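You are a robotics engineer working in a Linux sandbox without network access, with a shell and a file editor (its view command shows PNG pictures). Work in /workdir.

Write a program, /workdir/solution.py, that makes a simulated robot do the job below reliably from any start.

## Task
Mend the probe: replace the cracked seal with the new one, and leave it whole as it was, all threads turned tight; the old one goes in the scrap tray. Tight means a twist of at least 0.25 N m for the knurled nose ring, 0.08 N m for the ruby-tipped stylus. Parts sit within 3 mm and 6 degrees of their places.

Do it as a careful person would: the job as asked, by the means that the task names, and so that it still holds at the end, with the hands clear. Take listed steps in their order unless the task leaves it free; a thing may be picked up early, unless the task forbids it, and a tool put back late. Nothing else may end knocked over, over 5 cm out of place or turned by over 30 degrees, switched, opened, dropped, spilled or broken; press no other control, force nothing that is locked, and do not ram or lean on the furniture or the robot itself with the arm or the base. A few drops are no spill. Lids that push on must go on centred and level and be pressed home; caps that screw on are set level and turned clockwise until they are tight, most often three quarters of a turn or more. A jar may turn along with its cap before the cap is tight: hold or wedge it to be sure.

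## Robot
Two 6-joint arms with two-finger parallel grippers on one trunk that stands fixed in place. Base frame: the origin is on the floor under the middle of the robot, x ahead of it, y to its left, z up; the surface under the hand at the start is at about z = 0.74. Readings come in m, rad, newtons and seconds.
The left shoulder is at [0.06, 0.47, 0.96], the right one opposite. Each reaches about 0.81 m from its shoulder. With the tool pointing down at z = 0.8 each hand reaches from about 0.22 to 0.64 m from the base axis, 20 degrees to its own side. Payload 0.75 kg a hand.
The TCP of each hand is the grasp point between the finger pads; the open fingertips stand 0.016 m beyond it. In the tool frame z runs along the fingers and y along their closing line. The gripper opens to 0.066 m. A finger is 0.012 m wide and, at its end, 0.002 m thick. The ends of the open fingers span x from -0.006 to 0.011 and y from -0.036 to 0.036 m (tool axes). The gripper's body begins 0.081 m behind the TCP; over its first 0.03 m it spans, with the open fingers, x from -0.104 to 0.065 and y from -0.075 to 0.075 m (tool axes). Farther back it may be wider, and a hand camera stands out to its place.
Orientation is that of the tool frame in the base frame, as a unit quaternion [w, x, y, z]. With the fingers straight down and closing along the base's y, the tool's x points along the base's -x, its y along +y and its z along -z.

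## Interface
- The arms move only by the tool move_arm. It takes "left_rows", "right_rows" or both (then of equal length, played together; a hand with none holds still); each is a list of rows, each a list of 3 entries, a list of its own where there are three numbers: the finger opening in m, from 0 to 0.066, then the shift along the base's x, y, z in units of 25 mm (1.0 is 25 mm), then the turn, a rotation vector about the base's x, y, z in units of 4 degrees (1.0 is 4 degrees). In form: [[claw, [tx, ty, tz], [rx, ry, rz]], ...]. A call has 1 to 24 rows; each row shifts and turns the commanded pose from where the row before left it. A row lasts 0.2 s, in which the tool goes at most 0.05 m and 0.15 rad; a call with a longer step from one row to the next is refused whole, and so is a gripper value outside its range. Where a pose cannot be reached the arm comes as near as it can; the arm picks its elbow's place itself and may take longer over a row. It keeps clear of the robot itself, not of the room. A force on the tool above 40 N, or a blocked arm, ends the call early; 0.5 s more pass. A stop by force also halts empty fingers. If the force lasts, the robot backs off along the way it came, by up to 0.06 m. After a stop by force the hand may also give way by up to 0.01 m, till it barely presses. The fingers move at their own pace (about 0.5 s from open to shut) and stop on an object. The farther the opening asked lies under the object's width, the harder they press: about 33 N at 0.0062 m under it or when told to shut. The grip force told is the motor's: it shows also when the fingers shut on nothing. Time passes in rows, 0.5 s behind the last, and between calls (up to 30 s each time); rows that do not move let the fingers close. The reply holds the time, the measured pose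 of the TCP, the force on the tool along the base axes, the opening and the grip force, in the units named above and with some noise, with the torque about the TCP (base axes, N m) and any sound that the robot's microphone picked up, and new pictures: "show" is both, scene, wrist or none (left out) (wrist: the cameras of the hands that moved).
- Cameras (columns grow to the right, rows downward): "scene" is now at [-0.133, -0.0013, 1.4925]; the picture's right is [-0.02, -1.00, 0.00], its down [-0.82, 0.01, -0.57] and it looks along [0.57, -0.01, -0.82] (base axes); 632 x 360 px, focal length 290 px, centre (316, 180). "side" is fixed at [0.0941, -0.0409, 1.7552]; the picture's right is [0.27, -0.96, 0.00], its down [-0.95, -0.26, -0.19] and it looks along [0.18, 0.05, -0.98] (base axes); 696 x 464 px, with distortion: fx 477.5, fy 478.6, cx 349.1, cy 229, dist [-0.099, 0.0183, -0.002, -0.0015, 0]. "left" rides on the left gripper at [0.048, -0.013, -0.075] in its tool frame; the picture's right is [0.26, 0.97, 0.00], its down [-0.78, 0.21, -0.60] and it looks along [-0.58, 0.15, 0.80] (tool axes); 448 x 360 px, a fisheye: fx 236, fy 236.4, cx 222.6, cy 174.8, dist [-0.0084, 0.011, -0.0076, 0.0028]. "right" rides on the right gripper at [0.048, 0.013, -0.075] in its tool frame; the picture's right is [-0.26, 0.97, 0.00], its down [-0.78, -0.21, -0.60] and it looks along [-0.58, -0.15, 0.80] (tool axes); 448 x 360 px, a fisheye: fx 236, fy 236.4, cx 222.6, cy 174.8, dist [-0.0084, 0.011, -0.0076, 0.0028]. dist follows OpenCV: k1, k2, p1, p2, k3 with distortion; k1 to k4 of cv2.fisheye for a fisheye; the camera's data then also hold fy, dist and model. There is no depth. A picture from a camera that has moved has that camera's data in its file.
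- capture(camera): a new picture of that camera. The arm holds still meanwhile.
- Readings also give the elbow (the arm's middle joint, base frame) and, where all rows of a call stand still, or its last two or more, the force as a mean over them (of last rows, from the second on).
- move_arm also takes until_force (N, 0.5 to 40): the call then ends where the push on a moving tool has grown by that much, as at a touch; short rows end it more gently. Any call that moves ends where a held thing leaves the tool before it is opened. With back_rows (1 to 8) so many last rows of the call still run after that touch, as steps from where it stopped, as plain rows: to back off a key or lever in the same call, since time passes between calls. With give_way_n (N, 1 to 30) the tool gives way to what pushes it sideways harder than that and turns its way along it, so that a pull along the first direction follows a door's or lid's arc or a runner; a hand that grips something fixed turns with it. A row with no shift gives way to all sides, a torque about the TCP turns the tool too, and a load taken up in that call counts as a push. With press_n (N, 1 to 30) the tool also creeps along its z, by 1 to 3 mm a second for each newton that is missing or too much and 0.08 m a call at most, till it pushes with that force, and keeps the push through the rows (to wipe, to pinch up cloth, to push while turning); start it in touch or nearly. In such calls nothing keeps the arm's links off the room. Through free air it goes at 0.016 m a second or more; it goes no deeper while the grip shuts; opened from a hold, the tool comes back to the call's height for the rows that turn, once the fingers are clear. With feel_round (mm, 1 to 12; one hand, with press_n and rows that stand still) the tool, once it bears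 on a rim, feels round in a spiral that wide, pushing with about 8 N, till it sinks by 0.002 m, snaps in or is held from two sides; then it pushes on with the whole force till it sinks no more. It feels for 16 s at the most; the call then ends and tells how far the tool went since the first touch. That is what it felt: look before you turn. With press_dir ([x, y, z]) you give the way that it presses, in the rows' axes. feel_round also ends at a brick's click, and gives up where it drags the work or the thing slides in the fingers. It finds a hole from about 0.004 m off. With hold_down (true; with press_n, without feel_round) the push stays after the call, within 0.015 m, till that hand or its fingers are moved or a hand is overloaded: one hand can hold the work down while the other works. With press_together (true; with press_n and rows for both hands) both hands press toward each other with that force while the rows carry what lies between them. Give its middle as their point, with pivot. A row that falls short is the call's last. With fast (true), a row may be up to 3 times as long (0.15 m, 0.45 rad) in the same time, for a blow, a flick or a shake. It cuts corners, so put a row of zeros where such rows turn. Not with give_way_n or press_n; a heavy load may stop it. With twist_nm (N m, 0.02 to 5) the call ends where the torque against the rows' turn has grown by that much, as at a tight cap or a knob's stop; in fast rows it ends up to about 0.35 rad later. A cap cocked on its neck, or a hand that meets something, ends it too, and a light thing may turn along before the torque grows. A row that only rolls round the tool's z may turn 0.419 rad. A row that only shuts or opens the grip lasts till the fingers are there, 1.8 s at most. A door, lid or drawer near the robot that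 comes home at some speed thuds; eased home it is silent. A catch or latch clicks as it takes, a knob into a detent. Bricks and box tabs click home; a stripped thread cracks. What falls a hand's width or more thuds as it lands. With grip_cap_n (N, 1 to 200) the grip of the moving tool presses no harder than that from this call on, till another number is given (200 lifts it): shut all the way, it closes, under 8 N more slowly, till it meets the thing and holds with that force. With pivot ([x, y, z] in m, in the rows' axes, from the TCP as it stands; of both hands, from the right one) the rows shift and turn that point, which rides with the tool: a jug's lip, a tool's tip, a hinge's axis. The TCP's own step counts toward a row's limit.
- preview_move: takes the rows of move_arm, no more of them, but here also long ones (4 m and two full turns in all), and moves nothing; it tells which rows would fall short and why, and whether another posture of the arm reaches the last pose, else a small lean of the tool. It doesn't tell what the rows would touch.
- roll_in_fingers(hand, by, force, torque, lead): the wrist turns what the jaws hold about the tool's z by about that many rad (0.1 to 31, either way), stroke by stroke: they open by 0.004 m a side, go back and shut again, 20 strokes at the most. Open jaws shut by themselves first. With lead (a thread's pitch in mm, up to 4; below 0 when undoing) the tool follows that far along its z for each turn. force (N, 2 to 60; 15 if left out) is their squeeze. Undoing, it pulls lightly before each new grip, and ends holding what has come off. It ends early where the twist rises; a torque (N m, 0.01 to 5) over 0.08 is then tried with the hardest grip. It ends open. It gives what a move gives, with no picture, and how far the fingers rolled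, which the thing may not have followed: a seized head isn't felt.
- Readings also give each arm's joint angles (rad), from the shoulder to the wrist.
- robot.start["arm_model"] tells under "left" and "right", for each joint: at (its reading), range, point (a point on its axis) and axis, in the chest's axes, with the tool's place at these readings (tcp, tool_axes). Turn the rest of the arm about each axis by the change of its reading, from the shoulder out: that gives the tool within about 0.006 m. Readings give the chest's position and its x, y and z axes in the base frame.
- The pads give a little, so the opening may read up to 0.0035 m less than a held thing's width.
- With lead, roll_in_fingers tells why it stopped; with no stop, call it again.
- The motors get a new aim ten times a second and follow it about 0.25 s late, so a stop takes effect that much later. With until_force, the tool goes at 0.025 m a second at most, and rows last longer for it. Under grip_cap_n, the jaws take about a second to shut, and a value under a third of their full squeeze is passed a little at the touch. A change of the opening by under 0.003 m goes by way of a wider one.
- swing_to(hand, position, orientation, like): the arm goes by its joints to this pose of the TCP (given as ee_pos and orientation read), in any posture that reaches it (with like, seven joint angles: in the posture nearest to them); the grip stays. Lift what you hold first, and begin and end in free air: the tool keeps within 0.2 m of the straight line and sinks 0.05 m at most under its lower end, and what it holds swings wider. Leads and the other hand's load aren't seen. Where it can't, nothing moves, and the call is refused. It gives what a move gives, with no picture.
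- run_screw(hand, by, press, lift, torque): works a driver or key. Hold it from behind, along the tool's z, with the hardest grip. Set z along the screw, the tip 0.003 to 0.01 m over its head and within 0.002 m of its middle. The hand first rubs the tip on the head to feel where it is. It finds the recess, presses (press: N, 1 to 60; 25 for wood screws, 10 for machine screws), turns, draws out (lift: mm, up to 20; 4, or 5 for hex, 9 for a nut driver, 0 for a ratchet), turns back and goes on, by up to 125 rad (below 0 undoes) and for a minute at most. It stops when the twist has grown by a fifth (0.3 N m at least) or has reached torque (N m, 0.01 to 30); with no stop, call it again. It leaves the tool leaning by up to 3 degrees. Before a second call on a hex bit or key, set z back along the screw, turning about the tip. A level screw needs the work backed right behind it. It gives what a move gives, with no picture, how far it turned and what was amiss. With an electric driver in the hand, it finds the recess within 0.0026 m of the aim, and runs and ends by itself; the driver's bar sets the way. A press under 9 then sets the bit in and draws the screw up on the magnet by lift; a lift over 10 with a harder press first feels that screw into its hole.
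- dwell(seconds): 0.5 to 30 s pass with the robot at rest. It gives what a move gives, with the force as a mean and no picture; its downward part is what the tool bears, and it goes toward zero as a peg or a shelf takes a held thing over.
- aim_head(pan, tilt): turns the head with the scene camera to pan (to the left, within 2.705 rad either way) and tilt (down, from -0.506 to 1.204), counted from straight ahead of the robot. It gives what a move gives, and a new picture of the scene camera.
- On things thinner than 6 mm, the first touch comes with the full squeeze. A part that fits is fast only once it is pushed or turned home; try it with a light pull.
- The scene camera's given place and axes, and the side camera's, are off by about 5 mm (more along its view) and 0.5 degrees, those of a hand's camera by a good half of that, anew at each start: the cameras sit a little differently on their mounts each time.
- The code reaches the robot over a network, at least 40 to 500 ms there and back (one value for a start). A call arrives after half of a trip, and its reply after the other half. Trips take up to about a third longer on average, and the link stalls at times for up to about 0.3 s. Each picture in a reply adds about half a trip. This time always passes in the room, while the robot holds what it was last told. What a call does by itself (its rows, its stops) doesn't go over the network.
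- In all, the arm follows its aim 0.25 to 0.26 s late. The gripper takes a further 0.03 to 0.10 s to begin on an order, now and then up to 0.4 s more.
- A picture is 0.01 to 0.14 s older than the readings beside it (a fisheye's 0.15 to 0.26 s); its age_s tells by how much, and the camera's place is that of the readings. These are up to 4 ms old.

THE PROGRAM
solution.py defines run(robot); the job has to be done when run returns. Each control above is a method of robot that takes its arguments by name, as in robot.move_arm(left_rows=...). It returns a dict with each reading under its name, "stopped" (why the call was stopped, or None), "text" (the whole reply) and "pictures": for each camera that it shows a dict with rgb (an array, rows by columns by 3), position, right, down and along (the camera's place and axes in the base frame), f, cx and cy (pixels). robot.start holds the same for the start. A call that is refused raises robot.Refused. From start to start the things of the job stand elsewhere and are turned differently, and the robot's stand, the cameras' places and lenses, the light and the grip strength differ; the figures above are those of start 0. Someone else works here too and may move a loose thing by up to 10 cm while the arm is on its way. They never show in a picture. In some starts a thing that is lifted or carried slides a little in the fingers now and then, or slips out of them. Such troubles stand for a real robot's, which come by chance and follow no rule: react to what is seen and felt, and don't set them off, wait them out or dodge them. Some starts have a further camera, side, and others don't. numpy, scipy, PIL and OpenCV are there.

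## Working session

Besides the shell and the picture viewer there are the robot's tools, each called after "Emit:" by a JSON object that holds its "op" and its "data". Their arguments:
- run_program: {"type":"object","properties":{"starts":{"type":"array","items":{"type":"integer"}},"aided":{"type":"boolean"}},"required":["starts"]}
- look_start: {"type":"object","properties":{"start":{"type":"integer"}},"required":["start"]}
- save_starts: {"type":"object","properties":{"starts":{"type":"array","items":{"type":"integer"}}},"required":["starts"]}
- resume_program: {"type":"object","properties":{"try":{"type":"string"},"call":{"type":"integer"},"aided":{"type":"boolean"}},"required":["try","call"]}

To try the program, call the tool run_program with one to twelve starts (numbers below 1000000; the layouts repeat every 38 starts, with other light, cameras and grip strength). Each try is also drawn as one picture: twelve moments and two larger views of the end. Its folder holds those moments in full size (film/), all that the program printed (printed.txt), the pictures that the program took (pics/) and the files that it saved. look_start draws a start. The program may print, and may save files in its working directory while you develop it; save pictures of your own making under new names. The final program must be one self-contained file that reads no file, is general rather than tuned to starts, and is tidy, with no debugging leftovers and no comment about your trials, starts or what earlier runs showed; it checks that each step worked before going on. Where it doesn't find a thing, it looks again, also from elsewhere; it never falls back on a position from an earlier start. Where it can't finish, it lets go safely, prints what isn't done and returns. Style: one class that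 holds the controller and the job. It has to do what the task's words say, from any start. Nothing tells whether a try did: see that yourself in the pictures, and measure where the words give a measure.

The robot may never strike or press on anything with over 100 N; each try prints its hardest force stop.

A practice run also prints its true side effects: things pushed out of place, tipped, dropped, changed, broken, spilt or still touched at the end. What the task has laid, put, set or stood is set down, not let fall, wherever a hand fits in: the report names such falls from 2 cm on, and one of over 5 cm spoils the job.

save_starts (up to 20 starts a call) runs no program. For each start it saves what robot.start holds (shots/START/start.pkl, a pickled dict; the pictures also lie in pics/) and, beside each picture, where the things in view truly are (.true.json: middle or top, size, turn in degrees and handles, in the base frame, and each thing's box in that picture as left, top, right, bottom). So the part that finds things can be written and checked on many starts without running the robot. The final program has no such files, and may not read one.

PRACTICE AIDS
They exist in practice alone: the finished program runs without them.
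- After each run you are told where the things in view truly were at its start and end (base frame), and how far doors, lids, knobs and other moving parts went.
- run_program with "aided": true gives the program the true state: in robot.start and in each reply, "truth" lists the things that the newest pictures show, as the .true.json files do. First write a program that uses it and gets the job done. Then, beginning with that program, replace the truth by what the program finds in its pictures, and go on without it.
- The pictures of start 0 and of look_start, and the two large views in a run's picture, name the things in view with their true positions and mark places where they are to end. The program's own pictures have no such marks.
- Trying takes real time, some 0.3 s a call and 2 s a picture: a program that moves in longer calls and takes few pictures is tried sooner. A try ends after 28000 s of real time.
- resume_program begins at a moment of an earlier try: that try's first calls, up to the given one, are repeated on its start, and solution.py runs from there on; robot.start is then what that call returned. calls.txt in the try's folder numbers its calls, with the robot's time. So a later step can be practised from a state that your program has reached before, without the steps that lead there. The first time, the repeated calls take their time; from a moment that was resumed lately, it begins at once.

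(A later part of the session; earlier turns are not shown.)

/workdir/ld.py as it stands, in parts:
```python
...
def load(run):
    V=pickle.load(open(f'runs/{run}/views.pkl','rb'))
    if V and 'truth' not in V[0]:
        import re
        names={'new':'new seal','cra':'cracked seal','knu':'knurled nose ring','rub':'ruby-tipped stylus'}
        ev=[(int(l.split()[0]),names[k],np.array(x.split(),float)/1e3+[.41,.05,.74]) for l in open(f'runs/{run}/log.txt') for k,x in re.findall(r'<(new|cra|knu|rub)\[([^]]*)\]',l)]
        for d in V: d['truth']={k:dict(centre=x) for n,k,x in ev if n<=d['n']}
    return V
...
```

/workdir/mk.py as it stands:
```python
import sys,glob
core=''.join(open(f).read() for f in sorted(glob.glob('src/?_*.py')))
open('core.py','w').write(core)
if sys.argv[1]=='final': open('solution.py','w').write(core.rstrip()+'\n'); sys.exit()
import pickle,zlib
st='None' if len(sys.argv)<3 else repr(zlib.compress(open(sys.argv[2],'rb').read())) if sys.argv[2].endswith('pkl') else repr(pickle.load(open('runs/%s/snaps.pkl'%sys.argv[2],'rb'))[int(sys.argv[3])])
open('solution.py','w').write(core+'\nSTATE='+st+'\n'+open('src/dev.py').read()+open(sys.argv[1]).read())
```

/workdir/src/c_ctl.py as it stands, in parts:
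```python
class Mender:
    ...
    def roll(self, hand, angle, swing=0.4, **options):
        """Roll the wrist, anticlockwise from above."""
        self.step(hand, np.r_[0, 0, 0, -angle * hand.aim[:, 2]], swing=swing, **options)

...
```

```bash
cd /workdir && grep '>>\|MISHAP' runs/024_start0/log.txt | cut -c1-100 | tr '\n' ';'
```

```text
5 >> calibrate right;9 >> calibrate left;17 >> remove stylus;61 >> put_down left;70 >> remove nose ring;108 >> put_down left;118 >> remove cracked seal;130 >> scrap cracked seal;130 >> put_down left;138 >> pick_up cracked seal right;138 >> find cracked seal;167 >> put_down right;173 >> refit new seal;173 >> pick_up new seal left;173 >> find new seal;184 MISHAP the new seal is not where it was;184 >> recover;185 >> refit new seal;185 >> pick_up new seal left;185 >> find new seal;204 >> set_on new seal;214 >> refit nose ring;214 >> pick_up nose ring left;214 >> find nose ring;228 >> set_on nose ring;238 MISHAP the nose ring does not go on;238 >> recover;240 >> refit nose ring;240 >> set_on nose ring;267 >> tighten nose ring;299 >> refit stylus;299 >> pick_up stylus left;299 >> find stylus;316 >> set_on stylus;336 >> tighten stylus;379 >> let_go;379 >> recover;
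```

```bash
cd /workdir && ./l 024_start0 204 299 190
```

```text
204 l p[-8.1 148.6 163.9] [-1. 0.8] q-0.02 30.3 F[0 1 -4] T-0.13 <new[-10 151 152] y-82 t1>
204 >> set_on new seal
205 l p[-1.1 -0.2 170.9] [0.1 -0.2] q0.01 30.3 F[-10 12 -2] T-0.07 <new[-3 2 158] y-92 t1>
206 truth <new[-2 1 159] y-92 t1>
206 LOAD [2.7 0. 17.1] [0.6 -0.] 1.00/55
206 PROBE bias [1.3 -3.6 -1.1] [2.8 0.8 -1.8] 0.99/161 0.99/161
207 l p[2.1 -1.4 153.] [-0.2 0.1] q-0.00 30.3 F[1 -2 4] T0.13 <new[1 1 140] y-93 t1>
208 truth <new[0 1 138] y-93 t1>
208 LOAD [2.7 0.1 17.1] [0.7 -0.] 1.00/55
208 PROBE bias [0.8 -3.5 -1.5] [2.8 0.8 -1.8] 1.00/168 1.00/168
209 l p[2.1 -1.6 140.3] [-0.3 0.3] q0.00 30.3 F[1 -2 4] T-0.13 <new[1 0 128] y-92 t1>
210 l {press_n: 4, feel_round: 4} p[1.8 -2.4 111.5] [-0.3 0.3] q0.00 30.3 F[1 -1 1] T0.01 went: [-0.0002, -0.0002, -0.0146] | it sank and bears again, or is held from two sides; RESET <new[0
211 swin l p[1.7 -2.2 111.6] [0.1 -0.3] q0.00 30.3 F[8 -9 7] T-0.03 
212 l p[0.6 -0.7 109.1] [-0. -0.1] q0.00 52.4 F[3 -3 2] T-0.02 <new[0 0 99] y-92 t0>
213 l p[3.5 -3.4 169.9] [-0.1 0.2] q0.01 52.4 F[0 1 -4] T-0.09 
214 PROBE bias [1.3 -3.4 -1.7] [2.8 0.8 -1.7] 0.98/182 0.98/182
214 FITTED -0.1 0.94/54
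214 >> refit nose ring
214 >> pick_up nose ring left
214 >> find nose ring
215 l p[13.1 136.8 175.8] [0.5 -0.5] q0.00 52.4 F[9 -8 -1] T0.06 
216 l p[12.4 137.3 175.6] [0.4 -0.3] q0.00 66.0 F[6 -4 -2] T0.03 
217 PART nose ring [36.8 118.1 -1.2] 0.20/30 1.00/49 0.08/13 1.00/49
218 l p[36.5 118.5 164.6] [-0.3 0.6] q-0.27 66.0 F[-8 7 -1] T0.13 
219 PART nose ring [36.2 117.5 -1.7] 1.00/52 0.08/13 0.08/13 1.00/52
220 l p[34.5 117.1 70.6] [0.2 -0.4] q-0.29 66.0 F[2 -2 3] T0.06 
221 PART nose ring [36.8 118.8 0.2] 0.99/87 0.00/22 0.00/22 0.99/87
222 l p[34.6 120.2 42.] [-0.6 0.4] q-0.29 66.0 F[-3 3 2] T0.02 
223 l p[38.6 118.3 41.2] [0.1 -0.1] q-0.29 66.0 F[-4 1 2] T0.1 
224 PART nose ring [36.9 118.8 0.3] 0.89/108 0.89/108
225 l p[38.5 118.2 26.7] [0.2 -0.1] q-0.30 66.0 F[1 -2 3] T0.08 
226 PART nose ring [36.8 119. 0.4] 0.80/122 0.80/122
227 l p[38.1 118.6 25.5] [0.1 0.] q-0.30 48.3 F[-1 0 5] T0.01 <knu[37 118 12] y-93 t0>
228 l p[43.6 115. 170.1] [-0.1 0.3] q-0.27 48.3 F[1 -1 -7] T-0.08 <knu[43 115 156] y-92 t1>
228 >> set_on nose ring
229 l p[46.3 113.2 173.9] [0.5 -0.3] q2.68 48.3 F[3 -2 -3] T-0.04 <knu[46 112 160] y78 t1>
230 l p[-0.5 0.5 167.3] [-0.2 0.2] q2.71 48.3 F[-10 12 -4] T-0.01 <knu[0 -1 153] y67 t1>
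231 LOAD [1.5 0.1 24.8] [-0.1 0.] 0.77/96
231 PROBE bias [0.9 -4.1 -0.6] [2.8 0.7 -1.9] 1.00/143 1.00/143
232 l p[-0.3 2.3 146.4] [-0.2 -0.2] q2.69 48.3 F[3 -7 0] T0.13 <knu[0 2 131] y66 t1>
233 truth <knu[0 2 130] y66 t1>
233 LOAD [1.5 0.1 24.8] [0.1 0.] 0.76/96
233 PROBE bias [0.4 -3.6 -1.1] [2.8 0.7 -2.1] 1.00/158 1.00/158
234 l p[0.4 3.5 133.1] [0.1 0.] q2.70 48.3 F[1 -2 2] T-0.1 <knu[2 3 118] y67 t1>
235 l p[-1.4 2.7 130.6] [-0.5 0.5] q2.71 48.3 F[-8 12 -2] T-0.01 <knu[0 2 116] y67 t1>
236 l p[-0. 0.4 134.] [-0.1 0.1] q2.71 48.3 F[3 -2 -5] T0.08 <knu[1 0 119] y67 t1>
237 l {press_n: 4, feel_round: 4} p[-0.1 -0.8 118.] [0.7 -1.1] q2.70 48.3 F[-4 4 -2] T0.09 went: [-0.0034, 0.0029, -0.0125] | it sank and bears again, or is held from two sides; RESET <knu[1
238 swin l p[-0.2 -0.7 118.] [0.6 -1.1] q2.70 48.3 F[-5 5 0] T-0.02 
238 MISHAP the nose ring does not go on
238 >> recover
239 l p[-3.2 2.7 161.5] [-0.8 0.9] q2.71 48.3 F[0 0 -7] T-0.1 <knu[-2 2 147] y67 t11>
240 l p[-0.4 -0.9 165.4] [0.4 -0.8] q2.71 48.3 F[13 -16 -2] T0.14 <knu[1 -2 150] y68 t9>
240 >> refit nose ring
240 >> set_on nose ring
241 LOAD [0.1 0.3 23.7] [0.5 0.1] 0.60/96
241 PROBE bias [0.6 -4. -0.9] [2.7 0.7 -2.1] 0.99/142 0.99/142
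242 l p[-2.3 1.2 140.5] [-0.7 0.5] q2.70 48.3 F[-4 4 0] T0.11 <knu[-2 1 126] y67 t11>
243 l p[0.1 0.6 141.4] [-0.3 0.3] q2.70 48.3 F[-2 1 -6] T-0.07 <knu[1 1 126] y67 t10>
244 l p[1.1 0.6 143.2] [-0.1 0.] q2.70 48.3 F[9 -11 -3] T-0.01 <knu[2 1 128] y67 t10>
245 l p[1.7 0.6 145.6] [0.1 -0.1] q2.70 48.3 F[11 -14 -2] T-0.07 <knu[2 0 130] y67 t10>
246 truth <knu[2 1 131] y67 t10>
246 LOAD [0.1 0.3 23.7] [0.8 0.1] 0.61/96
246 PROBE bias [0.5 -3.7 -1.] [2.7 0.7 -2.1] 0.99/155 0.99/155
247 l p[1.6 0.9 135.4] [-0. 0.1] q2.70 48.3 F[1 -2 2] T-0.04 <knu[2 1 121] y67 t10>
248 l p[1.3 1.6 133.4] [-0. 0.1] q2.70 48.3 F[2 -2 3] T-0.07 <knu[2 1 118] y67 t10>
249 l p[0.4 1.1 132.3] [-0.1 0.2] q2.70 48.3 F[3 -2 2] T-0.11 <knu[1 1 117] y67 t10>
250 l {press_n: 4, feel_round: 4} p[-1.3 1.2 115.3] [1.3 -1.1] q2.71 48.3 F[-6 8 -3] T-0.02 went: [-0.0006, 0.0024, -0.0027] | it sank and bears again, or is held from two sides; RESET <knu[
251 swin l p[-1.2 1.2 115.2] [1.1 -0.8] q2.71 48.3 F[-6 6 0] T0.06 
252 l {press_n: 3} p[0.1 -0.4 114.4] [0.8 -1.3] q0.03 48.3 F[-3 4 4] T0.18 <knu[0 0 100] y-85 t0>
253 swin l p[0.1 -0.5 114.4] [0.6 -1.] q0.03 48.3 F[-4 6 0] T-0.15 
254 l p[-0.2 -0.3 114.9] [0.4 -0.6] q0.03 48.3 F[-6 6 -18] T-0.08 
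254 COMES_OFF False 
255 l p[-1.8 3.1 118.6] [-0.1 0.5] q0.03 66.0 F[-1 3 -4] T-0.08 
256 l p[-1.7 2.9 119.] [-0.1 0.5] q0.03 66.0 F[-1 3 -5] T-0.07 
257 l p[-1.7 1.7 121.] [-0. 0.1] q2.70 66.0 F[3 -4 -2] T-0.1 
258 l p[0.7 -0.9 114.4] [0.6 -0.5] q2.71 66.0 F[1 -1 2] T-0.07 
259 l p[-1.3 1.1 108.2] [-0.5 0.3] q2.70 66.0 F[-10 10 -1] T0.09 
260 l p[-0.1 1. 108.9] [-0.5 0.4] q2.70 66.0 F[-10 10 -1] T0.15 
261 l p[1.7 -0.9 108.9] [0.1 -0.2] q2.70 66.0 F[1 -2 1] T0.11 
262 l p[1.6 -0.3 108.2] [-0.1 -0.] q2.70 66.0 F[6 -7 0] T0.08 
263 l p[0.9 0.6 106.8] [-0.2 0.1] q2.70 66.0 F[9 -11 -1] T0.1 
264 l p[0.8 1.2 107.] [-0.2 0.2] q2.71 66.0 F[10 -11 -2] T-0.1 
265 l p[0.3 1.6 108.4] [-0.2 0.2] q2.71 66.0 F[10 -10 -3] T-0.06 
266 l p[1.1 1.8 110.2] [0. 0.3] q2.71 66.0 F[11 -12 -3] T-0.08 
267 l p[-1. 1.2 110.3] [-0. 0.2] q2.71 47.9 F[0 0 -1] T-0.08 <knu[0 0 100] y-84 t0>
267 >> tighten nose ring
268 l p[-1.6 0.6 109.7] [0.1 0.3] q-2.69 47.9 F[4 -4 1] T0.18 <knu[0 0 99] y-33 t0>
268 TWIST 100.0 
269 l p[-1.6 0.4 109.9] [0. 0.1] q-2.70 66.0 F[9 -12 -2] T0.07 
270 l p[-2.4 1.3 110.9] [0. 0.5] q2.69 66.0 F[2 0 -4] T-0.12 
271 l p[1.3 1.9 110.8] [-0.1 -0.2] q2.71 66.0 F[-3 4 0] T-0.15 
272 l p[0.6 1.1 112.] [-0.1 -0.2] q2.71 66.0 F[-6 8 0] T0.16 
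273 l p[-0.6 0.6 111.9] [-0.1 -0.1] q2.71 47.9 F[-10 11 1] T0.06 <knu[0 0 99] y-32 t0>
274 l p[-1.1 0.1 110.9] [-0. 0.4] q-2.69 47.9 F[2 -1 5] T0.12 <knu[0 0 98] y19 t0>
274 TWIST 30.0 
275 l p[-0.5 -1. 110.9] [0.2 0.1] q-2.70 66.0 F[-4 5 0] T0.04 <knu[0 0 98] y18 t0>
276 l p[0.5 -2.5 110.9] [0.4 -0.3] q2.69 66.0 F[4 -4 2] T-0.11 
277 l p[-0.8 -1.3 110.7] [0.1 -0.] q2.72 66.0 F[10 -11 -2] T-0.1 
278 l p[0.7 2.4 110.5] [-0.4 0.4] q2.70 66.0 F[7 -10 -3] T0.12 
279 l p[0.5 2.4 111.] [-0.3 0.2] q2.70 66.0 F[9 -9 -2] T0.03 
280 l p[2. 1.9 110.5] [0. -0.1] q2.70 66.0 F[12 -13 -2] T0.14 
281 l p[1.3 2.5 111.1] [0. -0.1] q2.70 66.0 F[11 -13 -2] T0.08 
282 l p[0.5 2.3 111.1] [0. -0.1] q2.70 66.0 F[5 -5 -3] T0. 
283 l p[-1. 1.3 111.1] [-0.1 -0.] q2.70 47.9 F[5 -7 0] T0.1 <knu[0 0 98] y19 t0>
284 l p[-1.8 -0.7 110.6] [-0.1 -0.3] q-1.63 47.9 F[6 -8 0] T0.11 <knu[0 0 98] y131 t0>
284 TWIST 15.0 
285 l p[-2.4 0.9 110.9] [-0.4 0.1] q-1.63 66.0 F[0 0 -4] T0.1 
286 l p[-1.7 0.7 111.8] [-0.1 0.2] q2.68 66.0 F[3 -3 -3] T-0.11 
287 l p[-0.6 -0.9 112.1] [0.1 -0.3] q2.72 66.0 F[-8 8 -1] T-0.1 
288 l p[-0.4 -0.9 112.] [0.2 -0.2] q2.72 47.3 F[-6 6 0] T-0.07 
289 l p[-0.6 -0.9 112.] [0.2 -0.3] q2.54 47.3 F[-11 12 0] T0.18 <knu[0 0 98] y120 t0>
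289 TWIST 80.0 
290 l p[-0.8 -1. 112.] [0.2 -0.2] q2.34 47.3 F[-12 12 0] T0.18 <knu[0 0 98] y109 t0>
290 TWIST 80.0 
291 l p[-1. -1. 111.9] [0.2 -0.1] q2.14 47.3 F[-7 6 0] T0.19 <knu[0 0 97] y98 t0>
291 TWIST 90.0 
292 l p[-1.1 -1. 111.9] [0.1 -0.1] q1.94 47.3 F[-3 3 1] T0.14 <knu[0 0 97] y86 t0>
292 TWIST 40.0 
293 l p[-1.2 -0.8 111.8] [0.1 -0.] q1.75 47.3 F[-9 8 0] T0.21 <knu[0 0 97] y75 t0>
293 TWIST 110.0 
294 l p[-1.4 -0.7 111.7] [0. -0.] q1.55 47.3 F[-4 3 0] T0.33 <new[0 0 99] y-93 t0> <knu[0 0 97] y63 t0>
294 TWIST 230.0 
295 l p[-1.4 -0.6 111.7] [-0. -0.] q1.36 47.3 F[-6 6 2] T0.63 <knu[0 0 97] y53 t0>
295 TWIST 530.0 
296 l p[-1.4 -0.5 111.7] [-0.2 -0.] q1.30 47.3 F[-5 4 2] T0.76 <knu[0 0 97] y50 t0>
296 TWIST 660.0 
297 l p[-0.1 -1.3 112.1] [0.2 -0.3] q1.28 66.0 F[-7 5 0] T0.14 
298 l p[0.7 -2.3 170.2] [0.3 -0.2] q1.28 66.0 F[1 0 -4] T-0.09 
299 PROBE bias [0.5 -3.3 -1.1] [2.7 0.8 -1.9] 0.87/179 0.87/179
299 FITTED 0.1 0.94/77
299 >> refit stylus
299 >> pick_up stylus left
299 >> find stylus
```

```bash
cd /workdir && ./l 024_start8 166 206 200 | grep -v PART; echo; ./l 024_start0 316 380 170
```

```text
166 r p[-112.8 79.1 167.8] [-0.2 -0.2] q0.02 30.6 F[0 0 -4] T-0.13 <new[-112 73 157] y-169 t0>
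166 >> set_on new seal
167 r p[1.4 0.3 172.9] [0. 0.1] q0.02 30.6 F[-2 -3 -3] T0.14 <new[-1 -3 162] y177 t1>
168 LOAD [2.7 -0.2 18.] [0.6 -0.] 1.00/53
168 PROBE bias [3.9 -14.6 -0.4] [1.4 3.9 -0.8] 0.89/160 0.89/160
169 r p[1.8 1.7 156.2] [-0.1 0.1] q0.02 30.6 F[2 2 3] T0.09 <new[0 -2 146] y177 t0>
170 r p[1.4 2.9 153.5] [-0.1 0.1] q0.02 30.6 F[1 1 4] T-0.03 <new[-1 -1 143] y177 t0>
171 LOAD [2.8 -0.3 17.8] [0.7 -0.] 0.98/52
171 PROBE bias [3.7 -15.2 -0.4] [1.4 3.9 -0.8] 0.91/164 0.91/164
172 r p[1.5 2.7 142.8] [-0. -0.] q0.02 30.6 F[2 2 3] T-0.04 <new[-1 -1 133] y177 t0>
173 r {press_n: 4, feel_round: 4} p[2. 3.6 109.6] [-0.2 -0.2] q0.02 30.6 F[2 3 2] T0.02 went: [0.0, -0.0001, -0.0144] | it sank and bears again, or is held from two sides; RESET <new[0 1 99] y177 t0>
174 swin r p[1.7 3.5 109.8] [0.4 0.4] q0.02 30.6 F[8 10 7] T0.04 <new[0 0 99] y177 t1>
175 r p[-1.6 4.3 108.4] [0.1 0.4] q0.02 51.6 F[2 4 1] T-0.06 <new[0 1 99] y177 t0>
176 r p[0.7 5.3 163.8] [-0.4 -0.6] q0.02 51.6 F[0 0 -5] T-0.05 
177 r p[0.9 -0.7 169.1] [0.3 0.2] q0.02 51.6 F[10 14 0] T-0.03 
178 PROBE bias [3.7 -14.6 -0.4] [1.4 3.9 -0.8] 0.88/174 0.88/174
178 FITTED -1.9 0.76/51
178 >> refit nose ring
178 >> pick_up nose ring right
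178 >> find nose ring
179 r p[-113.4 -102.1 179.9] [-0. 0.4] q0.04 51.6 F[7 7 -1] T0.1 
180 r p[-116.2 -103.9 170.9] [0.2 -0.] q0.04 51.6 F[3 1 4] T0.09 
181 r p[-117. -104.5 169.] [0.2 -0.1] q0.04 65.6 F[2 1 2] T0.07 
183 r p[-97.6 -77.7 169.4] [-0.2 -0.1] q-0.49 65.6 F[-6 -6 -1] T-0.11 
185 r p[-96.7 -79.5 62.7] [-0.1 0.2] q-0.49 65.6 F[0 3 3] T0.06 
187 r p[-97.1 -78.9 42.5] [-0.3 -0.2] q-0.47 65.6 F[0 -3 3] T0.06 
189 r p[-97. -75.3 26.8] [0.4 0.4] q-0.46 65.6 F[1 1 3] T0.07 
190 r p[-98.4 -77.2 24.8] [0.2 0.] q-0.46 65.6 F[1 2 2] T0.03 
192 r p[-99. -78.2 24.1] [0.1 -0.2] q-0.45 47.6 F[0 -2 3] T-0.03 <knu[-97 -80 12] y-52 t0>
193 r p[-97.6 -75.7 163.6] [-0.4 -0.9] q-0.47 47.6 F[0 0 -6] T-0.1 <knu[-97 -77 151] y-52 t1>
193 >> set_on nose ring
194 r p[-97.7 -74.8 166.3] [-0.4 -0.7] q-2.66 47.6 F[1 1 -6] T-0.06 <knu[-98 -77 154] y74 t1>
195 r p[-0.3 -0.7 162.5] [-0.2 -0.4] q-2.69 47.6 F[-10 -12 -2] T-0.14 <knu[-1 -2 150] y71 t1>
196 truth <knu[0 -1 150] y71 t1>
196 LOAD [-0.6 -0.2 24.8] [0.5 -0.] 0.76/88
196 PROBE bias [4. -15.6 -0.] [1.3 3.8 -0.6] 0.98/146 0.98/146
197 r p[0.4 -0.9 143.4] [0. -0.2] q-2.68 47.6 F[1 2 1] T0.13 <knu[0 -1 131] y70 t1>
198 r p[0.5 -1.3 145.2] [-0.2 -0.3] q-2.67 47.6 F[-8 -11 -3] T0.1 <knu[0 -1 132] y70 t1>
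199 truth <knu[0 -1 133] y70 t1>
199 LOAD [-0.6 -0.2 24.8] [0.6 -0.] 0.81/88
199 PROBE bias [3.9 -15.6 0.4] [1.3 3.7 -0.8] 0.98/157 0.99/157
200 r p[0.7 -0.1 133.3] [0.1 -0.2] q-2.67 47.6 F[1 2 2] T0.09 <knu[0 0 120] y70 t0>
201 r p[-2.2 -1.5 132.3] [-0.7 -0.5] q-2.68 47.6 F[-6 -6 -4] T-0.11 <knu[-3 -1 119] y70 t1>
202 r p[-0.8 -1. 132.8] [-0.4 -0.3] q-2.68 47.6 F[-6 -7 -3] T-0.16 <knu[-2 -1 120] y71 t1>
203 r p[0.5 1. 135.4] [-0. 0.1] q-2.68 47.6 F[-4 -6 -3] T-0.04 <knu[0 1 122] y71 t0>
204 r {press_n: 4, feel_round: 4} p[5.8 5.1 121.2] [1. 1.3] q-2.68 47.4 F[1 1 1] T-0.01 went: [0.0014, -0.0004, -0.008] | it sank and bears again, or is held from two sides; RESET <knu[5 5 109] y77 t2
205 swin r p[4.5 3.2 121.5] [0.5 0.5] q-2.68 47.4 F[-8 -10 2] T0.04 <knu[4 3 109] y77 t21>
205 MISHAP the nose ring does not go on
205 >> recover
206 r p[5.2 3.6 164.4] [-0.1 -0.2] q-2.68 47.4 F[1 1 -6] T0.03 <new[0 0 99] y177 t0> <knu[4 3 152] y77 t22>
206 >> refit nose ring
206 >> set_on nose ring

316 l p[-112.1 -52.2 171.1] [-0.1 -0.4] q-0.01 16.7 F[0 1 -4] T-0.12 <rub[-111 -51 177] y-167 t1>
316 >> set_on stylus
317 l p[-110.6 -53.9 177.1] [0.2 -0.6] q2.71 16.7 F[3 -5 -2] T-0.12 <rub[-109 -55 183] y-12 t0>
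318 l p[3.5 -0.5 168.8] [0.2 -0.] q2.70 16.7 F[-11 12 -2] T0.02 <rub[5 -2 175] y1 t0>
319 truth <rub[5 -2 176] y1 t1>
319 LOAD [1.1 0. 19.] [0. 0.] 0.62/40
319 PROBE bias [1.2 -3.8 -0.8] [2.5 0.9 -1.9] 0.95/201 0.95/201
320 l p[-1.7 -0.5 154.2] [-0.1 0.1] q2.70 16.7 F[13 -13 0] T-0.05 <rub[-1 -2 160] y1 t1>
321 truth <rub[-2 -1 160] y1 t1>
321 LOAD [1. 0. 19.] [0. 0.] 0.55/40
321 PROBE bias [1.4 -3.9 -1.2] [2.5 1. -2.] 0.94/212 0.94/212
322 l p[-3.7 1.8 138.4] [-0.3 0.3] q2.71 16.7 F[6 -7 1] T-0.15 <rub[-3 1 145] y1 t1>
323 l p[0.5 1.9 143.4] [-0. 0.2] q2.71 16.7 F[-6 5 0] T-0.04 <rub[1 1 150] y1 t1>
324 l {press_n: 4, feel_round: 4} p[-0.1 1. 132.] [0.3 -0.] q2.72 16.7 F[-2 2 -1] T0.02 went: [-0.0031, 0.0018, -0.0043] | it sank and bears again, or is held from two si
325 swin l p[-0.1 1.1 132.] [0.6 -0.4] q2.72 16.7 F[9 -10 8] T0.03 
326 l {press_n: 3} p[0.7 -0.5 131.8] [0.7 -1.] q0.03 16.7 F[5 -6 8] T0.11 <rub[0 0 139] y-154 t0>
327 swin l p[0.5 -0.4 131.8] [0.7 -1.] q0.03 16.7 F[-5 7 0] T-0.15 
328 l p[0.3 -0.4 132.1] [0.1 -0.4] q0.04 16.7 F[-8 10 -16] T-0.09 
328 COMES_OFF False 
329 l p[-0.3 0.8 136.1] [-0.2 0.3] q0.04 39.4 F[-2 3 -4] T-0.04 
330 l p[-0.1 0.6 136.5] [-0.1 0.1] q0.04 39.4 F[-2 2 -4] T-0.05 
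331 l p[0.1 -0. 138.] [-0.1 -0.2] q2.69 39.4 F[8 -9 -2] T-0.12 
332 l p[1.4 -0.1 133.4] [0.6 -0.3] q2.72 39.4 F[1 -1 2] T-0.14 
333 l p[-1.2 2. 128.5] [-0.4 0.5] q2.71 39.4 F[-10 11 -1] T0.08 
334 l p[-0.6 0.7 129.1] [-0.3 0.2] q2.70 39.4 F[-10 12 0] T0.1 
335 l p[-0. -0.4 130.5] [-0.3 0.2] q2.70 39.4 F[-10 11 0] T0.03 
336 l p[0.3 -1.5 130.6] [-0.2 -0.1] q2.70 16.3 F[3 -2 3] T-0.01 <rub[0 0 139] y-153 t0>
336 >> tighten stylus
337 l p[1.4 -0.7 130.] [0.2 0.1] q-2.68 16.3 F[-2 4 1] T0.11 <rub[0 0 138] y-101 t0>
337 TWIST 10.0 
338 l p[1.2 -0.3 130.] [0.1 0.1] q-2.69 40.5 F[-5 5 0] T0.09 
339 l p[0.2 -0.2 129.2] [-0.2 0.2] q2.69 40.5 F[-1 2 0] T-0.08 
340 l p[0.4 -0.2 128.7] [0.1 0.1] q2.72 40.5 F[12 -14 -2] T-0.13 
341 l p[-1.7 1.3 129.8] [-0.3 0.3] q2.71 40.5 F[11 -12 -2] T0.12 
342 l p[-1.9 1. 129.8] [-0.2 0.1] q2.70 40.5 F[8 -10 -3] T0.15 
343 l p[-2.3 1.8 129.9] [-0.4 0.2] q2.70 40.5 F[3 -2 -3] T0.02 
344 l p[-1.1 1.1 131.8] [-0.1 0.1] q2.70 40.5 F[-2 3 -4] T0.03 
345 l p[-0.4 1.5 131.6] [-0. 0.2] q2.70 16.7 F[0 0 0] T-0.09 <rub[0 0 138] y-100 t0>
346 l p[-1.5 0.7 131.4] [-0.3 0.2] q-2.68 16.7 F[-3 3 0] T0.17 <rub[0 0 137] y-47 t0>
346 TWIST 70.0 
347 l p[-0.7 0.7 131.5] [-0. 0.2] q-2.69 39.8 F[4 -6 -1] T0.08 
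348 l p[-0. -0.7 133.6] [0.2 -0.1] q2.69 39.8 F[4 -5 -3] T-0.06 
349 l p[-1.4 0.7 129.6] [-0.1 0.1] q2.71 39.8 F[9 -11 0] T-0.12 
350 l p[-0.1 0.5 133.3] [-0.1 -0.] q2.71 39.8 F[-5 4 -4] T0.12 
351 l p[-0. 0.5 133.5] [-0.1 -0.] q2.71 39.8 F[-4 3 -2] T0.07 
352 l p[0.2 0.3 133.6] [0. -0.1] q2.71 39.8 F[-3 3 -2] T0.11 
353 l p[1.7 -0.7 133.6] [0.3 -0.5] q2.70 39.8 F[0 -2 -1] T0.09 
354 l p[0.7 0.6 130.4] [0.1 -0.2] q2.70 39.8 F[10 -11 0] T0.05 
355 l p[0.2 0.3 130.2] [0.1 -0.2] q2.70 16.7 F[9 -11 0] T-0.03 <rub[0 0 137] y-46 t0>
356 l p[-0.3 0.1 129.7] [-0.1 -0.1] q-2.68 16.7 F[-6 6 0] T0.14 <rub[0 0 137] y5 t0>
356 TWIST 45.0 
357 l p[-0.1 0.4 129.8] [0. -0.] q-2.69 39.8 F[-1 0 -1] T0.15 
358 l p[1.2 -0.6 131.7] [0.3 -0.3] q2.68 39.8 F[4 -5 -1] T-0.09 
359 l p[1.4 0.8 131.6] [0.2 0.1] q2.72 39.8 F[9 -9 0] T-0.11 
360 l p[-0.3 1.4 131.5] [-0.1 0.3] q2.73 16.7 F[0 0 0] T-0.1 
361 l p[-1.3 0.2 131.] [-0.1 0.] q-2.50 16.7 F[10 -12 0] T0.18 <rub[0 0 136] y64 t0>
361 TWIST 90.0 
362 l p[-2.5 2.3 131.1] [-0.3 0.7] q-2.51 39.4 F[-2 0 -2] T0.15 
363 l p[-2.4 2.6 130.2] [-0.2 0.5] q2.69 39.4 F[-3 2 -2] T-0.07 
364 l p[-1.3 1. 130.3] [0.1 0.1] q2.72 39.4 F[-7 7 -1] T-0.13 
365 l p[-0.2 0.2 131.7] [0.1 -0.] q2.72 16.7 F[-3 4 0] T-0.03 
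366 l p[-0.2 0.2 131.6] [0.1 0.] q2.53 16.7 F[-9 10 0] T0.14 <rub[0 0 136] y53 t0>
366 TWIST 50.0 
367 l p[-0.1 0.2 131.6] [0.1 -0.] q2.33 16.7 F[-6 8 1] T0.11 <rub[0 0 136] y42 t0>
367 TWIST 20.0 
368 l p[-0. 0.2 131.6] [0.1 -0.1] q2.13 16.7 F[-8 9 0] T0.14 <rub[0 0 136] y30 t0>
368 TWIST 50.0 
369 l p[0.1 0.1 131.6] [0.2 -0.1] q1.93 16.7 F[-9 10 1] T0.19 <rub[0 0 136] y19 t0>
369 TWIST 100.0 
370 l p[0.2 0.1 131.6] [0.2 -0.1] q1.87 16.7 F[-4 4 0] T0.21 <rub[0 0 136] y15 t0>
370 TWIST 120.0 
371 l p[0.2 0.1 131.6] [0.1 -0.1] q1.81 16.7 F[-4 4 0] T0.24 <rub[0 0 136] y12 t0>
371 TWIST 150.0 
372 l p[0.3 0.1 131.6] [0.1 -0.2] q1.75 16.7 F[-5 4 0] T0.23 <rub[0 0 136] y9 t0>
372 TWIST 140.0 
373 l p[0.3 -0. 131.6] [0.2 -0.] q1.69 16.7 F[-4 5 0] T0.24 <rub[0 0 136] y5 t0>
373 TWIST 150.0 
374 l p[0.3 -0. 131.6] [0.1 -0.2] q1.64 16.7 F[-4 4 0] T0.25 <rub[0 0 136] y2 t0>
374 TWIST 160.0 
375 l p[0.2 -0.1 131.6] [0.1 -0.2] q1.58 16.7 F[-5 4 -1] T0.42 <rub[0 0 136] y0 t0>
375 TWIST 330.0 
376 l p[1.4 -0.8 131.8] [0.3 -0.5] q1.57 39.4 F[-1 2 0] T0.14 
377 l p[5.3 -5.1 211.1] [0.4 -0.4] q1.57 39.4 F[-2 2 -4] T-0.07 
378 l p[0.9 0.9 211.7] [0.2 -0.1] q1.57 39.4 F[13 -14 2] T-0.11 
379 PROBE bias [1.4 -3.6 -0.5] [2.5 1. -1.6] 0.96/201 0.96/201
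379 FITTED 0.7 0.94/32
379 >> let_go
379 >> recover
380 l p[-0.5 2.2 211.5] [0.1 -0.1] q0.03 39.4 F[4 -5 -2] T0.12 
```

```bash
cd /workdir && for r in 024_start3 023_start0 023_start3 023_start8 023_start22 022_start0; do echo == $r; ./l $r 0 9999 300 | grep -B1 TWIST | grep -v 'TWIST\|^--' | sed -e 's/.* q\([^ ]*\) .* T\([^ ]*\)\(.*\)/\1 T\2\3/; s/<new[^>]*>//; s/<\(...\)\[[^]]*\]/\1/; s/ t0>//' | tr '\n' ';' | cut -c1-1400; echo; done; ls runs/024_start3; cat runs/024_start3/*.txt | grep -v '^[0-9]' | head -30
```

```text
== 024_start3
-2.69 T0.21 knu y-42;-2.70 T0.2 knu y9;-1.62 T0.15 knu y121;2.51 T0.11 knu y111;2.31 T0.13 knu y99;2.11 T0.09 knu y88;1.91 T0.09 knu y76;1.71 T0.19 knu y65;1.51 T0.32 knu y54;1.32 T0.63 knu y43;1.26 T0.72 knu y41;-2.71 T0.14 rub y-94;-2.70 T0.13 rub y-43;-2.69 T0.12 rub y9;-2.53 T0.14 rub y69;2.49 T0.1 rub y58;2.29 T0.13 rub y46;2.09 T0.13 rub y35;1.89 T0.17 rub y23;1.69 T0.22 rub y12;1.63 T0.27 rub y8;1.57 T0.42 rub y6;

== 023_start0

== 023_start3

== 023_start8

== 023_start22

== 022_start0

calls.txt
film
film.png
log.txt
pics
printed.txt
rec.pkl
scene5.pkl
snaps.pkl
solution.py
views.pkl
The probe is mended.
```

```bash
cd /workdir && ls runs | sed 's/_start.*//' | uniq -c | tr '\n' ' '; echo; cat e12.py | head -60; python3 - <<'E'
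import pickle
r=pickle.load(open('runs/024_start3/rec.pkl','rb'))
for x in r[::-1]:
    if x[3].get('truth'):
        print(x[3]['truth'][:2]); break
E
```

```text
      1 003       1 004       8 005       2 006       1 007       1 008       1 009       1 010       1 011       1 012       1 013       1 014       1 015       4 016       1 017       1 018      12 019      12 020       1 021       1 022       4 023       4 024 
def roll(m,h,a,dz=0,**k):
    z=h.aim[:3,2]
    return m.step(h,np.r_[0,0,dz,-z*a],**{'swing':0.4 if dz==0 else 0.14,**k})
def tr(m,name):
    for t in m.state['truth']:
        if name in t['name']: return np.array(t['centre'])
def pick(m,h,name,z,opening):
    m.grip(h,opening); S=tr(m,name); S[2]=TABLE
    m.go(h,m.upright(h,S+[0,0,0.17]),0.01); m.look(h)
    m.go(h,m.upright(h,S+[0,0,0.055]),0.003); m.look(h); m.step(h,rest=5); m.look(h)
    if length((tr(m,name)-S)[:2])>0.003:
        m.go(h,m.upright(h,S+[0,0,0.17]),0.01)
        return pick(m,h,name,z,opening)
    m.go(h,m.upright(h,S+[0,0,z]),0.0015,height=0.002); m.look(h)
    m.grip(h,0.0,grip_cap_n=200); m.look(h)
    m.go(h,m.upright(h,S+[0,0,0.17]),0.01); m.look(h)
def over(m,h,name,z,off=(0,0),a=0):
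    P=m.probe[:3,3]
    assert m.read(h,'finger_gap')>0.01
    for w in (0.003,0.001,0.001):
        d=m.pose(h)[:3,3]-tr(m,name)
        m.go(h,m.upright(h,P+[off[0],off[1],z]+d,a),w,height=0.003)
    m.look(h)
def experiment(m):
    h=m.hands['left']; h.opening=0.0
    for i in range(22): roll(m,h,-0.06,rest=2)
    for i in range(10): roll(m,h,0.06,rest=2)
[{'name': 'new seal', 'centre': [0.41, 0.151, 0.839], 'size': [0.032, 0.032, 0.01], 'yaw': 11.0, 'tilt': 0, 'foot_top_z': [0.834, 0.844]}, {'name': 'knurled nose ring', 'centre': [0.41, 0.15, 0.837], 'size': [0.049, 0.048, 0.023], 'yaw': 40.0, 'tilt': 0, 'foot_top_z': [0.826, 0.849]}]
```

```bash
cd /workdir && for r in 012 013 014 015 017 018; do d=$(ls -d runs/${r}_* | head -1); echo == $d $(wc -l < $d/log.txt); done; ./l 015_start0 0 999 250 | sed -e 's/.* q\([^ ]*\) .* T\([^ ]*\)\(.*\)/\1 T\2\3/; s/<new[^>]*>//; s/<\(...\)\[[^]]*\]/\1/; s/ t0>//' | tr '\n' ';' | cut -c1-1500; echo;  ./l 014_start0 0 999 250 | sed -e 's/.* q\([^ ]*\) .* T\([^ ]*\)\(.*\)/\1 T\2\3/; s/<new[^>]*>//; s/<\(...\)\[[^]]*\]/\1/; s/ t0>//' | tr '\n' ';' | cut -c1-1500
```

```text
== runs/012_start0 80
== runs/013_start0 162
== runs/014_start0 91
== runs/015_start0 40
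== runs/017_start0 131
== runs/018_start0 114
2.72 T0.06 knu y62 t1>;2.71 T-0.11 went: [-0.0009, 0.0008, -0.0047] | it sank and bears again, or is held from two sides; RESET knu y62;0.02 T0.17 knu y-93;-2.66 T0.12 knu y108;-2.67 T0.11 ;2.70 T-0.07 ;2.70 T-0.13 ;2.63 T-1.32 the torque grew by the amount asked; RESET ;2.63 T-1.29 ;2.63 T-0.89 ;2.63 T-0.09 ;2.63 T0.47 ;2.63 T1.09 ;2.62 T1.49 ;2.62 T1.98 ;2.60 T2.09 ;2.59 T2.09 ;2.52 T0.08 ;0.03 T0.11 ;0.02 T0.05 ;0.02 T-0.12 ;0.00 T-0.02 ;0.00 T0.15 ;0.01 T-0.16 ;-0.01 T0.08 ;-0.01 T0.09 ;-0.03 T0.12 ;-0.02 T-0.11 ;-0.02 T-0.08 rub y137;0.01 T-0.1 rub y138 t1>;358 truth rub y138 t1>;2.72 T-0.11 rub y-59 t4>;2.73 T-0.07 rub y-58 t1>;361 truth rub y-58 t1>;2.73 T0.09 rub y-58 t1>;2.72 T0.08 rub y-59 t1>;2.72 T-0.01 rub y-59 t1>;2.72 T-0.1 rub y-59;366 CHECKPOINT b;2.72 T0.02 went: [-0.0035, -0.0008, -0.0041] | it sank and bears again, or is held from two sides; RESET rub y-60;

0.04 T-0.1 ;0.03 T0.08 ;0.01 T0.14 ;0.01 T0.05 cra y-93;0.01 T0.07 cra y-93;0.01 T-0.01 cra y-93 t1>;0.01 T-0.05 cra y-93 t1>;0.01 T-0.06 cra y-93 t2>;0.03 T-0.16 cra y-92 t2>;0.03 T0.13 cra y-92 t1>;0.04 T-0.12 cra y-104 t12>;0.04 T-0.04 cra y-103 t14>;0.02 T0.09 cra y-104 t9>;0.03 T-0.11 cra y-104 t9>;0.03 T-0.11 cra y-104 t9>;0.03 T-0.11 cra y-104;0.03 T-0.07 ;0.03 T-0.11 ;0.03 T0.03 ;0.02 T0.1 ;0.01 T0.04 ;0.01 T0.1 ;0.01 T0.09 ;0.01 T-0.1 ;-0.02 T0.06 ;232 truth ;-0.03 T0.07 ;0.01 T-0.11 ;0.01 T-0.09 ;-0.01 T0.08 ;-0.02 T0.09 ;-0.03 T0.05 ;-0.03 T0.06 ;-0.04 T0.09 ;-0.04 T0.09 ;-0.01 T-0.05 ;0.03 T-0.11 ;0.03 T0.11 ;252 truth ;0.02 T0.13 ;0.02 T0.13 ;0.02 T-0.03 ;0.02 T-0.13 ;0.02 T-0.1 ;0.02 T-0.11 ;0.02 T0.08 ;0.02 T0.06 ;0.02 T0.02 ;0.02 T-0.02 ;0.02 T0.04 ;0.02 T0.03 ;0.02 T0.06 ;0.02 T0.04 ;268 CHECKPOINT a;0.02 T0. went: [-0.0058, 0.0047, -0.0234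] | it sank and bears again, or is held from two sides; the commanded pose is now the measured one ;0.02 T-0.06 ;0.02 T0.01 ;0.04 T-0.08 ;0.02 T0.11 ;0.01 T0.07 ;0.01 T0.11 ;0.03 T-0.11 ;0.01 T0.13 ;-0.00 T0.09 ;-0.00 T0.1 ;-0.00 T-0.03 ;-0.00 T0.03 ;0.01 T0.18 ;-0.00 T0.08 ;0.00 T0.12 ;0.00 T0.03 ;-0.00 T0.13 ;0.02 T-0.13 knu y-105 t1>;2.73 T-0.1 knu y63 t2>;2.73 T0.11 knu y63 t1>;2.71 T0.06 knu y62 t1>;2.72 T-0.06 knu y62 t1>;2.73 T-0.09 knu y63 t1>;2.73 T0.02 knu y63 t1>;2.73 T0.04 knu y63 t1>;2.71 T0.15 knu y62 t1>;2.71 T0.18 knu y62 t1>;2.72 T-0.12 knu y62 t1>;2.72 T-0.09 knu y62 t1>;2.72 T-0.11 knu y62 t1>;2.72 T0.12 
```

```bash
cd /workdir && cat > e13.py <<'E'
def experiment(m):
    h=m.worker
    m.roll(h,-0.4)
    for i in range(34): m.roll(h,-0.04,rest=2)
    for i in range(30): m.roll(h,0.04,rest=2)
E
python3 mk.py e13.py 024_start0 365; ./l 024_start0 17 30 150
```

```text
17 PROBE bias [1.5 -4. -0.8] [2.9 0.9 -1.6] 0.95/242 0.95/242
17 >> remove stylus
18 l p[1.5 -1.1 214.7] [0.8 -0.6] q0.01 40.1 F[-6 6 -4] T-0.09 
19 l p[3.6 -2.1 217.2] [1.3 -0.9] q-2.68 40.1 F[8 -10 2] T0.1 
20 l p[-0.4 0.8 209.9] [-0.1 0.2] q-2.71 40.1 F[-3 4 0] T0.07 
21 PROBE bias [1.2 -4. -0.3] [2.8 0.7 -1.6] 0.97/206 0.97/206
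21 FITTED 0.8 0.94/32
22 l p[0.1 0.8 176.6] [0.2 -0.3] q-2.70 40.1 F[-1 2 1] T-0.14 
23 PROBE bias [1.4 -3.6 -0.6] [2.6 0.7 -1.8] 0.95/272 0.95/272
24 l p[1.5 -0.2 146.3] [-0. -0.3] q-2.70 40.1 F[2 -2 3] T-0.15 
25 PROBE bias [1.4 -3.7 -1.] [2.7 0.5 -2.] 0.89/294 0.89/294
26 l p[0.9 0.5 134.4] [0.4 0.1] q-2.69 40.1 F[1 -1 4] T-0.1 
27 l p[-1.5 -0.8 131.4] [-0.2 -0.1] q-2.70 40.1 F[1 -3 3] T0.1 
28 l p[-0.9 0.5 131.3] [-0.1 -0.] q-2.70 16.7 F[1 0 5] T0.05 
29 l p[-0.8 0. 131.2] [-0. -0.1] q-2.31 16.7 F[6 -6 6] T-0.26 <rub[0 0 136] y-77 t0>
30 l p[-0.1 1.1 131.6] [0.3 -0.1] q2.69 16.7 F[0 0 4] T-0.14 <rub[0 0 137] y-151 t0>
```

Emit:
{"op": "resume_program", "data": {"try": "024_start0", "call": 365, "aided": true}}

```text
start 0: the program ran to its end; ended at 588 s after 65 calls; force stops 0; side effects: tp stylus is still touched; picture: runs/025_start0/film.png
truly, at the start (base frame, m): new seal middle [0.358, 0.166, 0.745], turned -85.0 degrees; knurled nose ring middle [0.41, 0.05, 0.837], turned -90.0 degrees; ruby-tipped stylus middle [0.41, 0.05, 0.876], turned -90.0 degrees; scrap top [0.261, -0.204, 0.744], turned -116.0 degrees; scrap tray middle [0.261, -0.204, 0.754], turned -116.0 degrees; leaflet middle [0.623, -0.042, 0.873], turned -96.0 degrees
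truly, at the end (base frame, m): new seal middle [0.41, 0.05, 0.839], turned -93.0 degrees; knurled nose ring middle [0.41, 0.05, 0.837], turned 50.0 degrees; ruby-tipped stylus middle [0.41, 0.05, 0.876], turned 56.0 degrees; cracked seal middle [0.26, -0.203, 0.749], turned -72.0 degrees; scrap top [0.261, -0.204, 0.744], turned -116.0 degrees; leaflet middle [0.623, -0.042, 0.873], turned -96.0 degrees; scrap tray middle [0.261, -0.204, 0.754], turned -116.0 degrees; bearing block middle [0.28, -0.78, 0.753], turned -82.0 degrees
```

```bash
cd /workdir && cat > tq.sh <<'E'
#!/bin/bash
./l $1 ${2:-0} ${3:-9999} 250 | grep ' q' | sed -e 's/.* q\([^ ]*\) .* T\([^ ]*\)\(.*\)/\1 T\2\3/; s/<new[^>]*>//; s/<\(...\)\[[^]]*\]//; s/ t0>//; s/  */ /g' | tr '\n' ';' | cut -c1-3000; echo
E
chmod +x tq.sh; ./tq.sh 025_start0
```

```text
2.33 T0.13 y42;2.29 T0.13 y39;2.25 T0.16 y37;2.21 T0.15 y34;2.17 T0.15 y32;2.13 T0.14 y29;2.09 T0.13 y26;2.05 T0.15 y24;2.01 T0.16 y22;1.97 T0.21 y20;1.93 T0.19 y17;1.89 T0.22 y15;1.85 T0.22 y13;1.81 T0.24 y11;1.77 T0.27 y8;1.73 T0.24 y6;1.69 T0.23 y4;1.65 T0.25 y2;1.61 T0.33 y0;1.57 T0.37 ;1.53 T0.31 ;1.49 T0.35 ;1.45 T0.34 ;1.41 T0.31 ;1.37 T0.27 ;1.33 T0.2 ;1.29 T0.19 ;1.25 T0.19 ;1.21 T0.26 ;1.17 T0.24 ;1.13 T0.35 ;1.09 T0.39 ;1.05 T0.43 ;1.01 T0.38 ;0.97 T0.42 ;0.98 T-0.22 ;1.02 T-0.19 ;1.07 T-0.29 ;1.11 T-0.26 ;1.15 T-0.25 y1;1.19 T-0.28 y2;1.23 T-0.26 y4;1.26 T-0.26 y6;1.30 T-0.21 y8;1.35 T-0.19 y10;1.39 T-0.21 y12;1.42 T-0.24 y14;1.47 T-0.19 y17;1.51 T-0.16 y19;1.55 T-0.18 y21;1.59 T-0.13 y23;1.63 T-0.15 y25;1.67 T-0.13 y27;1.71 T-0.14 y30;1.75 T-0.13 y32;1.79 T-0.13 y35;1.83 T-0.12 y37;1.87 T-0.14 y40;1.91 T-0.16 y42;1.95 T-0.14 y44;1.99 T-0.11 y47;2.03 T-0.1 y49;2.07 T-0.17 y51;2.11 T-0.15 y54;2.15 T-0.15 y56;
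```

```bash
cd /workdir && cat > e13.py <<'E'
def experiment(m):
    h=m.worker
    m.roll(h,-0.8)
    for i in range(32): m.roll(h,-0.04,rest=2)
    for i in range(30): m.roll(h,0.04,rest=2)
E
python3 mk.py e13.py 024_start0 288
```

```text
(no output)
```

Emit:
{"op": "resume_program", "data": {"try": "024_start0", "call": 288, "aided": true}}

```text
start 0: the program ran to its end; ended at 476 s after 63 calls; force stops 0; side effects: tp ring is still touched; picture: runs/026_start0/film.png
truly, at the start (base frame, m): new seal middle [0.358, 0.166, 0.745], turned -85.0 degrees; knurled nose ring middle [0.41, 0.05, 0.837], turned -90.0 degrees; ruby-tipped stylus middle [0.41, 0.05, 0.876], turned -90.0 degrees; scrap top [0.261, -0.204, 0.744], turned -116.0 degrees; scrap tray middle [0.261, -0.204, 0.754], turned -116.0 degrees; leaflet middle [0.623, -0.042, 0.873], turned -96.0 degrees
truly, at the end (base frame, m): new seal middle [0.41, 0.05, 0.839], turned -93.0 degrees; knurled nose ring middle [0.41, 0.05, 0.838], turned 104.0 degrees; ruby-tipped stylus middle [0.296, 0.004, 0.765], turned -167.0 degrees; cracked seal middle [0.26, -0.203, 0.749], turned -72.0 degrees; scrap top [0.261, -0.204, 0.744], turned -116.0 degrees; leaflet middle [0.623, -0.042, 0.873], turned -96.0 degrees; scrap tray middle [0.261, -0.204, 0.754], turned -116.0 degrees; bearing block middle [0.28, -0.78, 0.753], turned -82.0 degrees
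```

```bash
cd /workdir && ./tq.sh 026_start0
```

```text
1.94 T0.19 y86;1.90 T0.17 y84;1.86 T0.2 y81;1.82 T0.23 y79;1.78 T0.21 y77;1.74 T0.24 y74;1.70 T0.24 y72;1.66 T0.26 y70;1.62 T0.23 y68;1.58 T0.29 y66;1.54 T0.3 y63;1.50 T0.36 y61;1.46 T0.38 y59;1.43 T0.43 y57;1.38 T0.51 y54;1.35 T0.6 y53;1.31 T0.7 y50;1.27 T0.73 y49;1.24 T0.76 y47;1.20 T0.87 y45;1.16 T0.96 y44;1.13 T0.95 ;1.08 T0.87 y43;1.04 T0.82 ;0.98 T0.42 ;0.94 T0.53 ;0.91 T0.67 ;0.87 T0.69 ;0.84 T0.8 y42;0.80 T0.93 ;0.75 T0.52 ;0.73 T1.19 ;0.69 T1.22 y40;0.68 T0.02 ;0.70 T-0.77 ;0.74 T-0.9 y42;0.78 T-0.77 y44;0.83 T-0.71 y47;0.86 T-0.6 y49;0.91 T-0.52 y51;0.95 T-0.44 y54;0.99 T-0.4 y56;1.04 T-0.36 y58;1.07 T-0.31 y61;1.12 T-0.23 y63;1.17 T-0.23 y66;1.20 T-0.2 y68;1.24 T-0.22 y70;1.28 T-0.19 y72;1.32 T-0.23 y75;1.36 T-0.21 y77;1.40 T-0.2 y79;1.45 T-0.2 y82;1.48 T-0.18 y84;1.52 T-0.23 y86;1.56 T-0.23 y88;1.60 T-0.21 y91;1.64 T-0.21 y93;1.68 T-0.25 y95;1.72 T-0.23 y98;1.76 T-0.19 y100;1.80 T-0.23 y102;1.84 T-0.27 y104;
```

```bash
cd /workdir && ./l 024_start3 0 999 260 | grep -B1 -A2 'feel_round' | sed -e 's/| it sank.*RESET//' | cut -c1-190
```

```text
191 l p[1.8 -2.2 140.5] [0.1 0.1] q-0.02 30.7 F[0 1 0] T0.07 <new[0 -1 127] y10 t1>
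192 l {press_n: 4, feel_round: 4} p[4. -4. 129.1] [0.1 -0.3] q-0.03 30.7 F[0 0 0] T0. went: [-0.0005, 0.0006, -0.0063]  <new[2 -3 116] y10 t1>
193 swin l p[4. -4. 129.] [0.2 -0.5] q-0.03 30.7 F[7 -6 6] T0.09 
193 MISHAP the new seal does not go on
--
200 l p[2.3 -1.2 143.5] [0.1 0.2] q-0.01 30.7 F[1 0 4] T-0.11 <new[1 1 130] y10 t1>
201 l {press_n: 4, feel_round: 4} p[1.7 -1.6 112.4] [0.1 0.1] q-0.01 30.7 F[-2 0 0] T0.02 went: [-0.0011, 0.0004, -0.0159]  <new[0 0 99] y10 t1>
202 swin l p[1.7 -1.5 112.4] [0.3 -0.2] q-0.01 30.7 F[6 -6 4] T0.08 <new[0 0 99] y11 t1>
203 l p[1.7 -1.4 112.4] [0.3 -0.2] q-0.01 51.7 F[-1 0 0] T0.03 <new[0 0 99] y11 t0>
--
231 l p[-1.3 4.1 133.6] [-0.1 0.4] q2.68 47.3 F[1 0 -6] T-0.07 <knu[0 2 118] y60 t1>
232 l {press_n: 4, feel_round: 4} p[-0.9 2.3 115.7] [1.2 -0.8] q2.69 47.2 F[3 -3 2] T0.06 went: [-0.0047, 0.0022, -0.0158]  <new[0 1 99] y11 t0> <knu[0 0 100] y60 t0>
233 swin l p[-1. 2.4 115.7] [0.9 -0.7] q2.69 47.3 F[-4 4 -2] T0.13 
234 l {press_n: 3} p[1.4 -0.9 115.] [1.1 -1.5] q-0.00 47.3 F[0 -1 6] T0.15 <knu[0 0 100] y-94 t0>
--
290 l p[-0.3 1.3 146.8] [-0. -0.1] q2.68 16.7 F[1 -1 2] T-0.13 <rub[0 0 150] y8 t0>
291 l {press_n: 4, feel_round: 4} p[-1. 1.2 134.6] [1.5 -0.7] q2.73 16.7 F[1 7 6] T0.07 went: [-0.0004, 0.0, -0.0008] <rub[0 0 139] y9 t0>
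292 swin l p[-0.8 1.3 134.7] [0.7 -0.5] q2.73 16.7 F[-4 3 -2] T0.11 
293 l {press_n: 3} p[1. -0.8 134.2] [1. -1.2] q0.04 16.5 F[2 -1 9] T0.13 <rub[0 0 139] y-145 t0>
```

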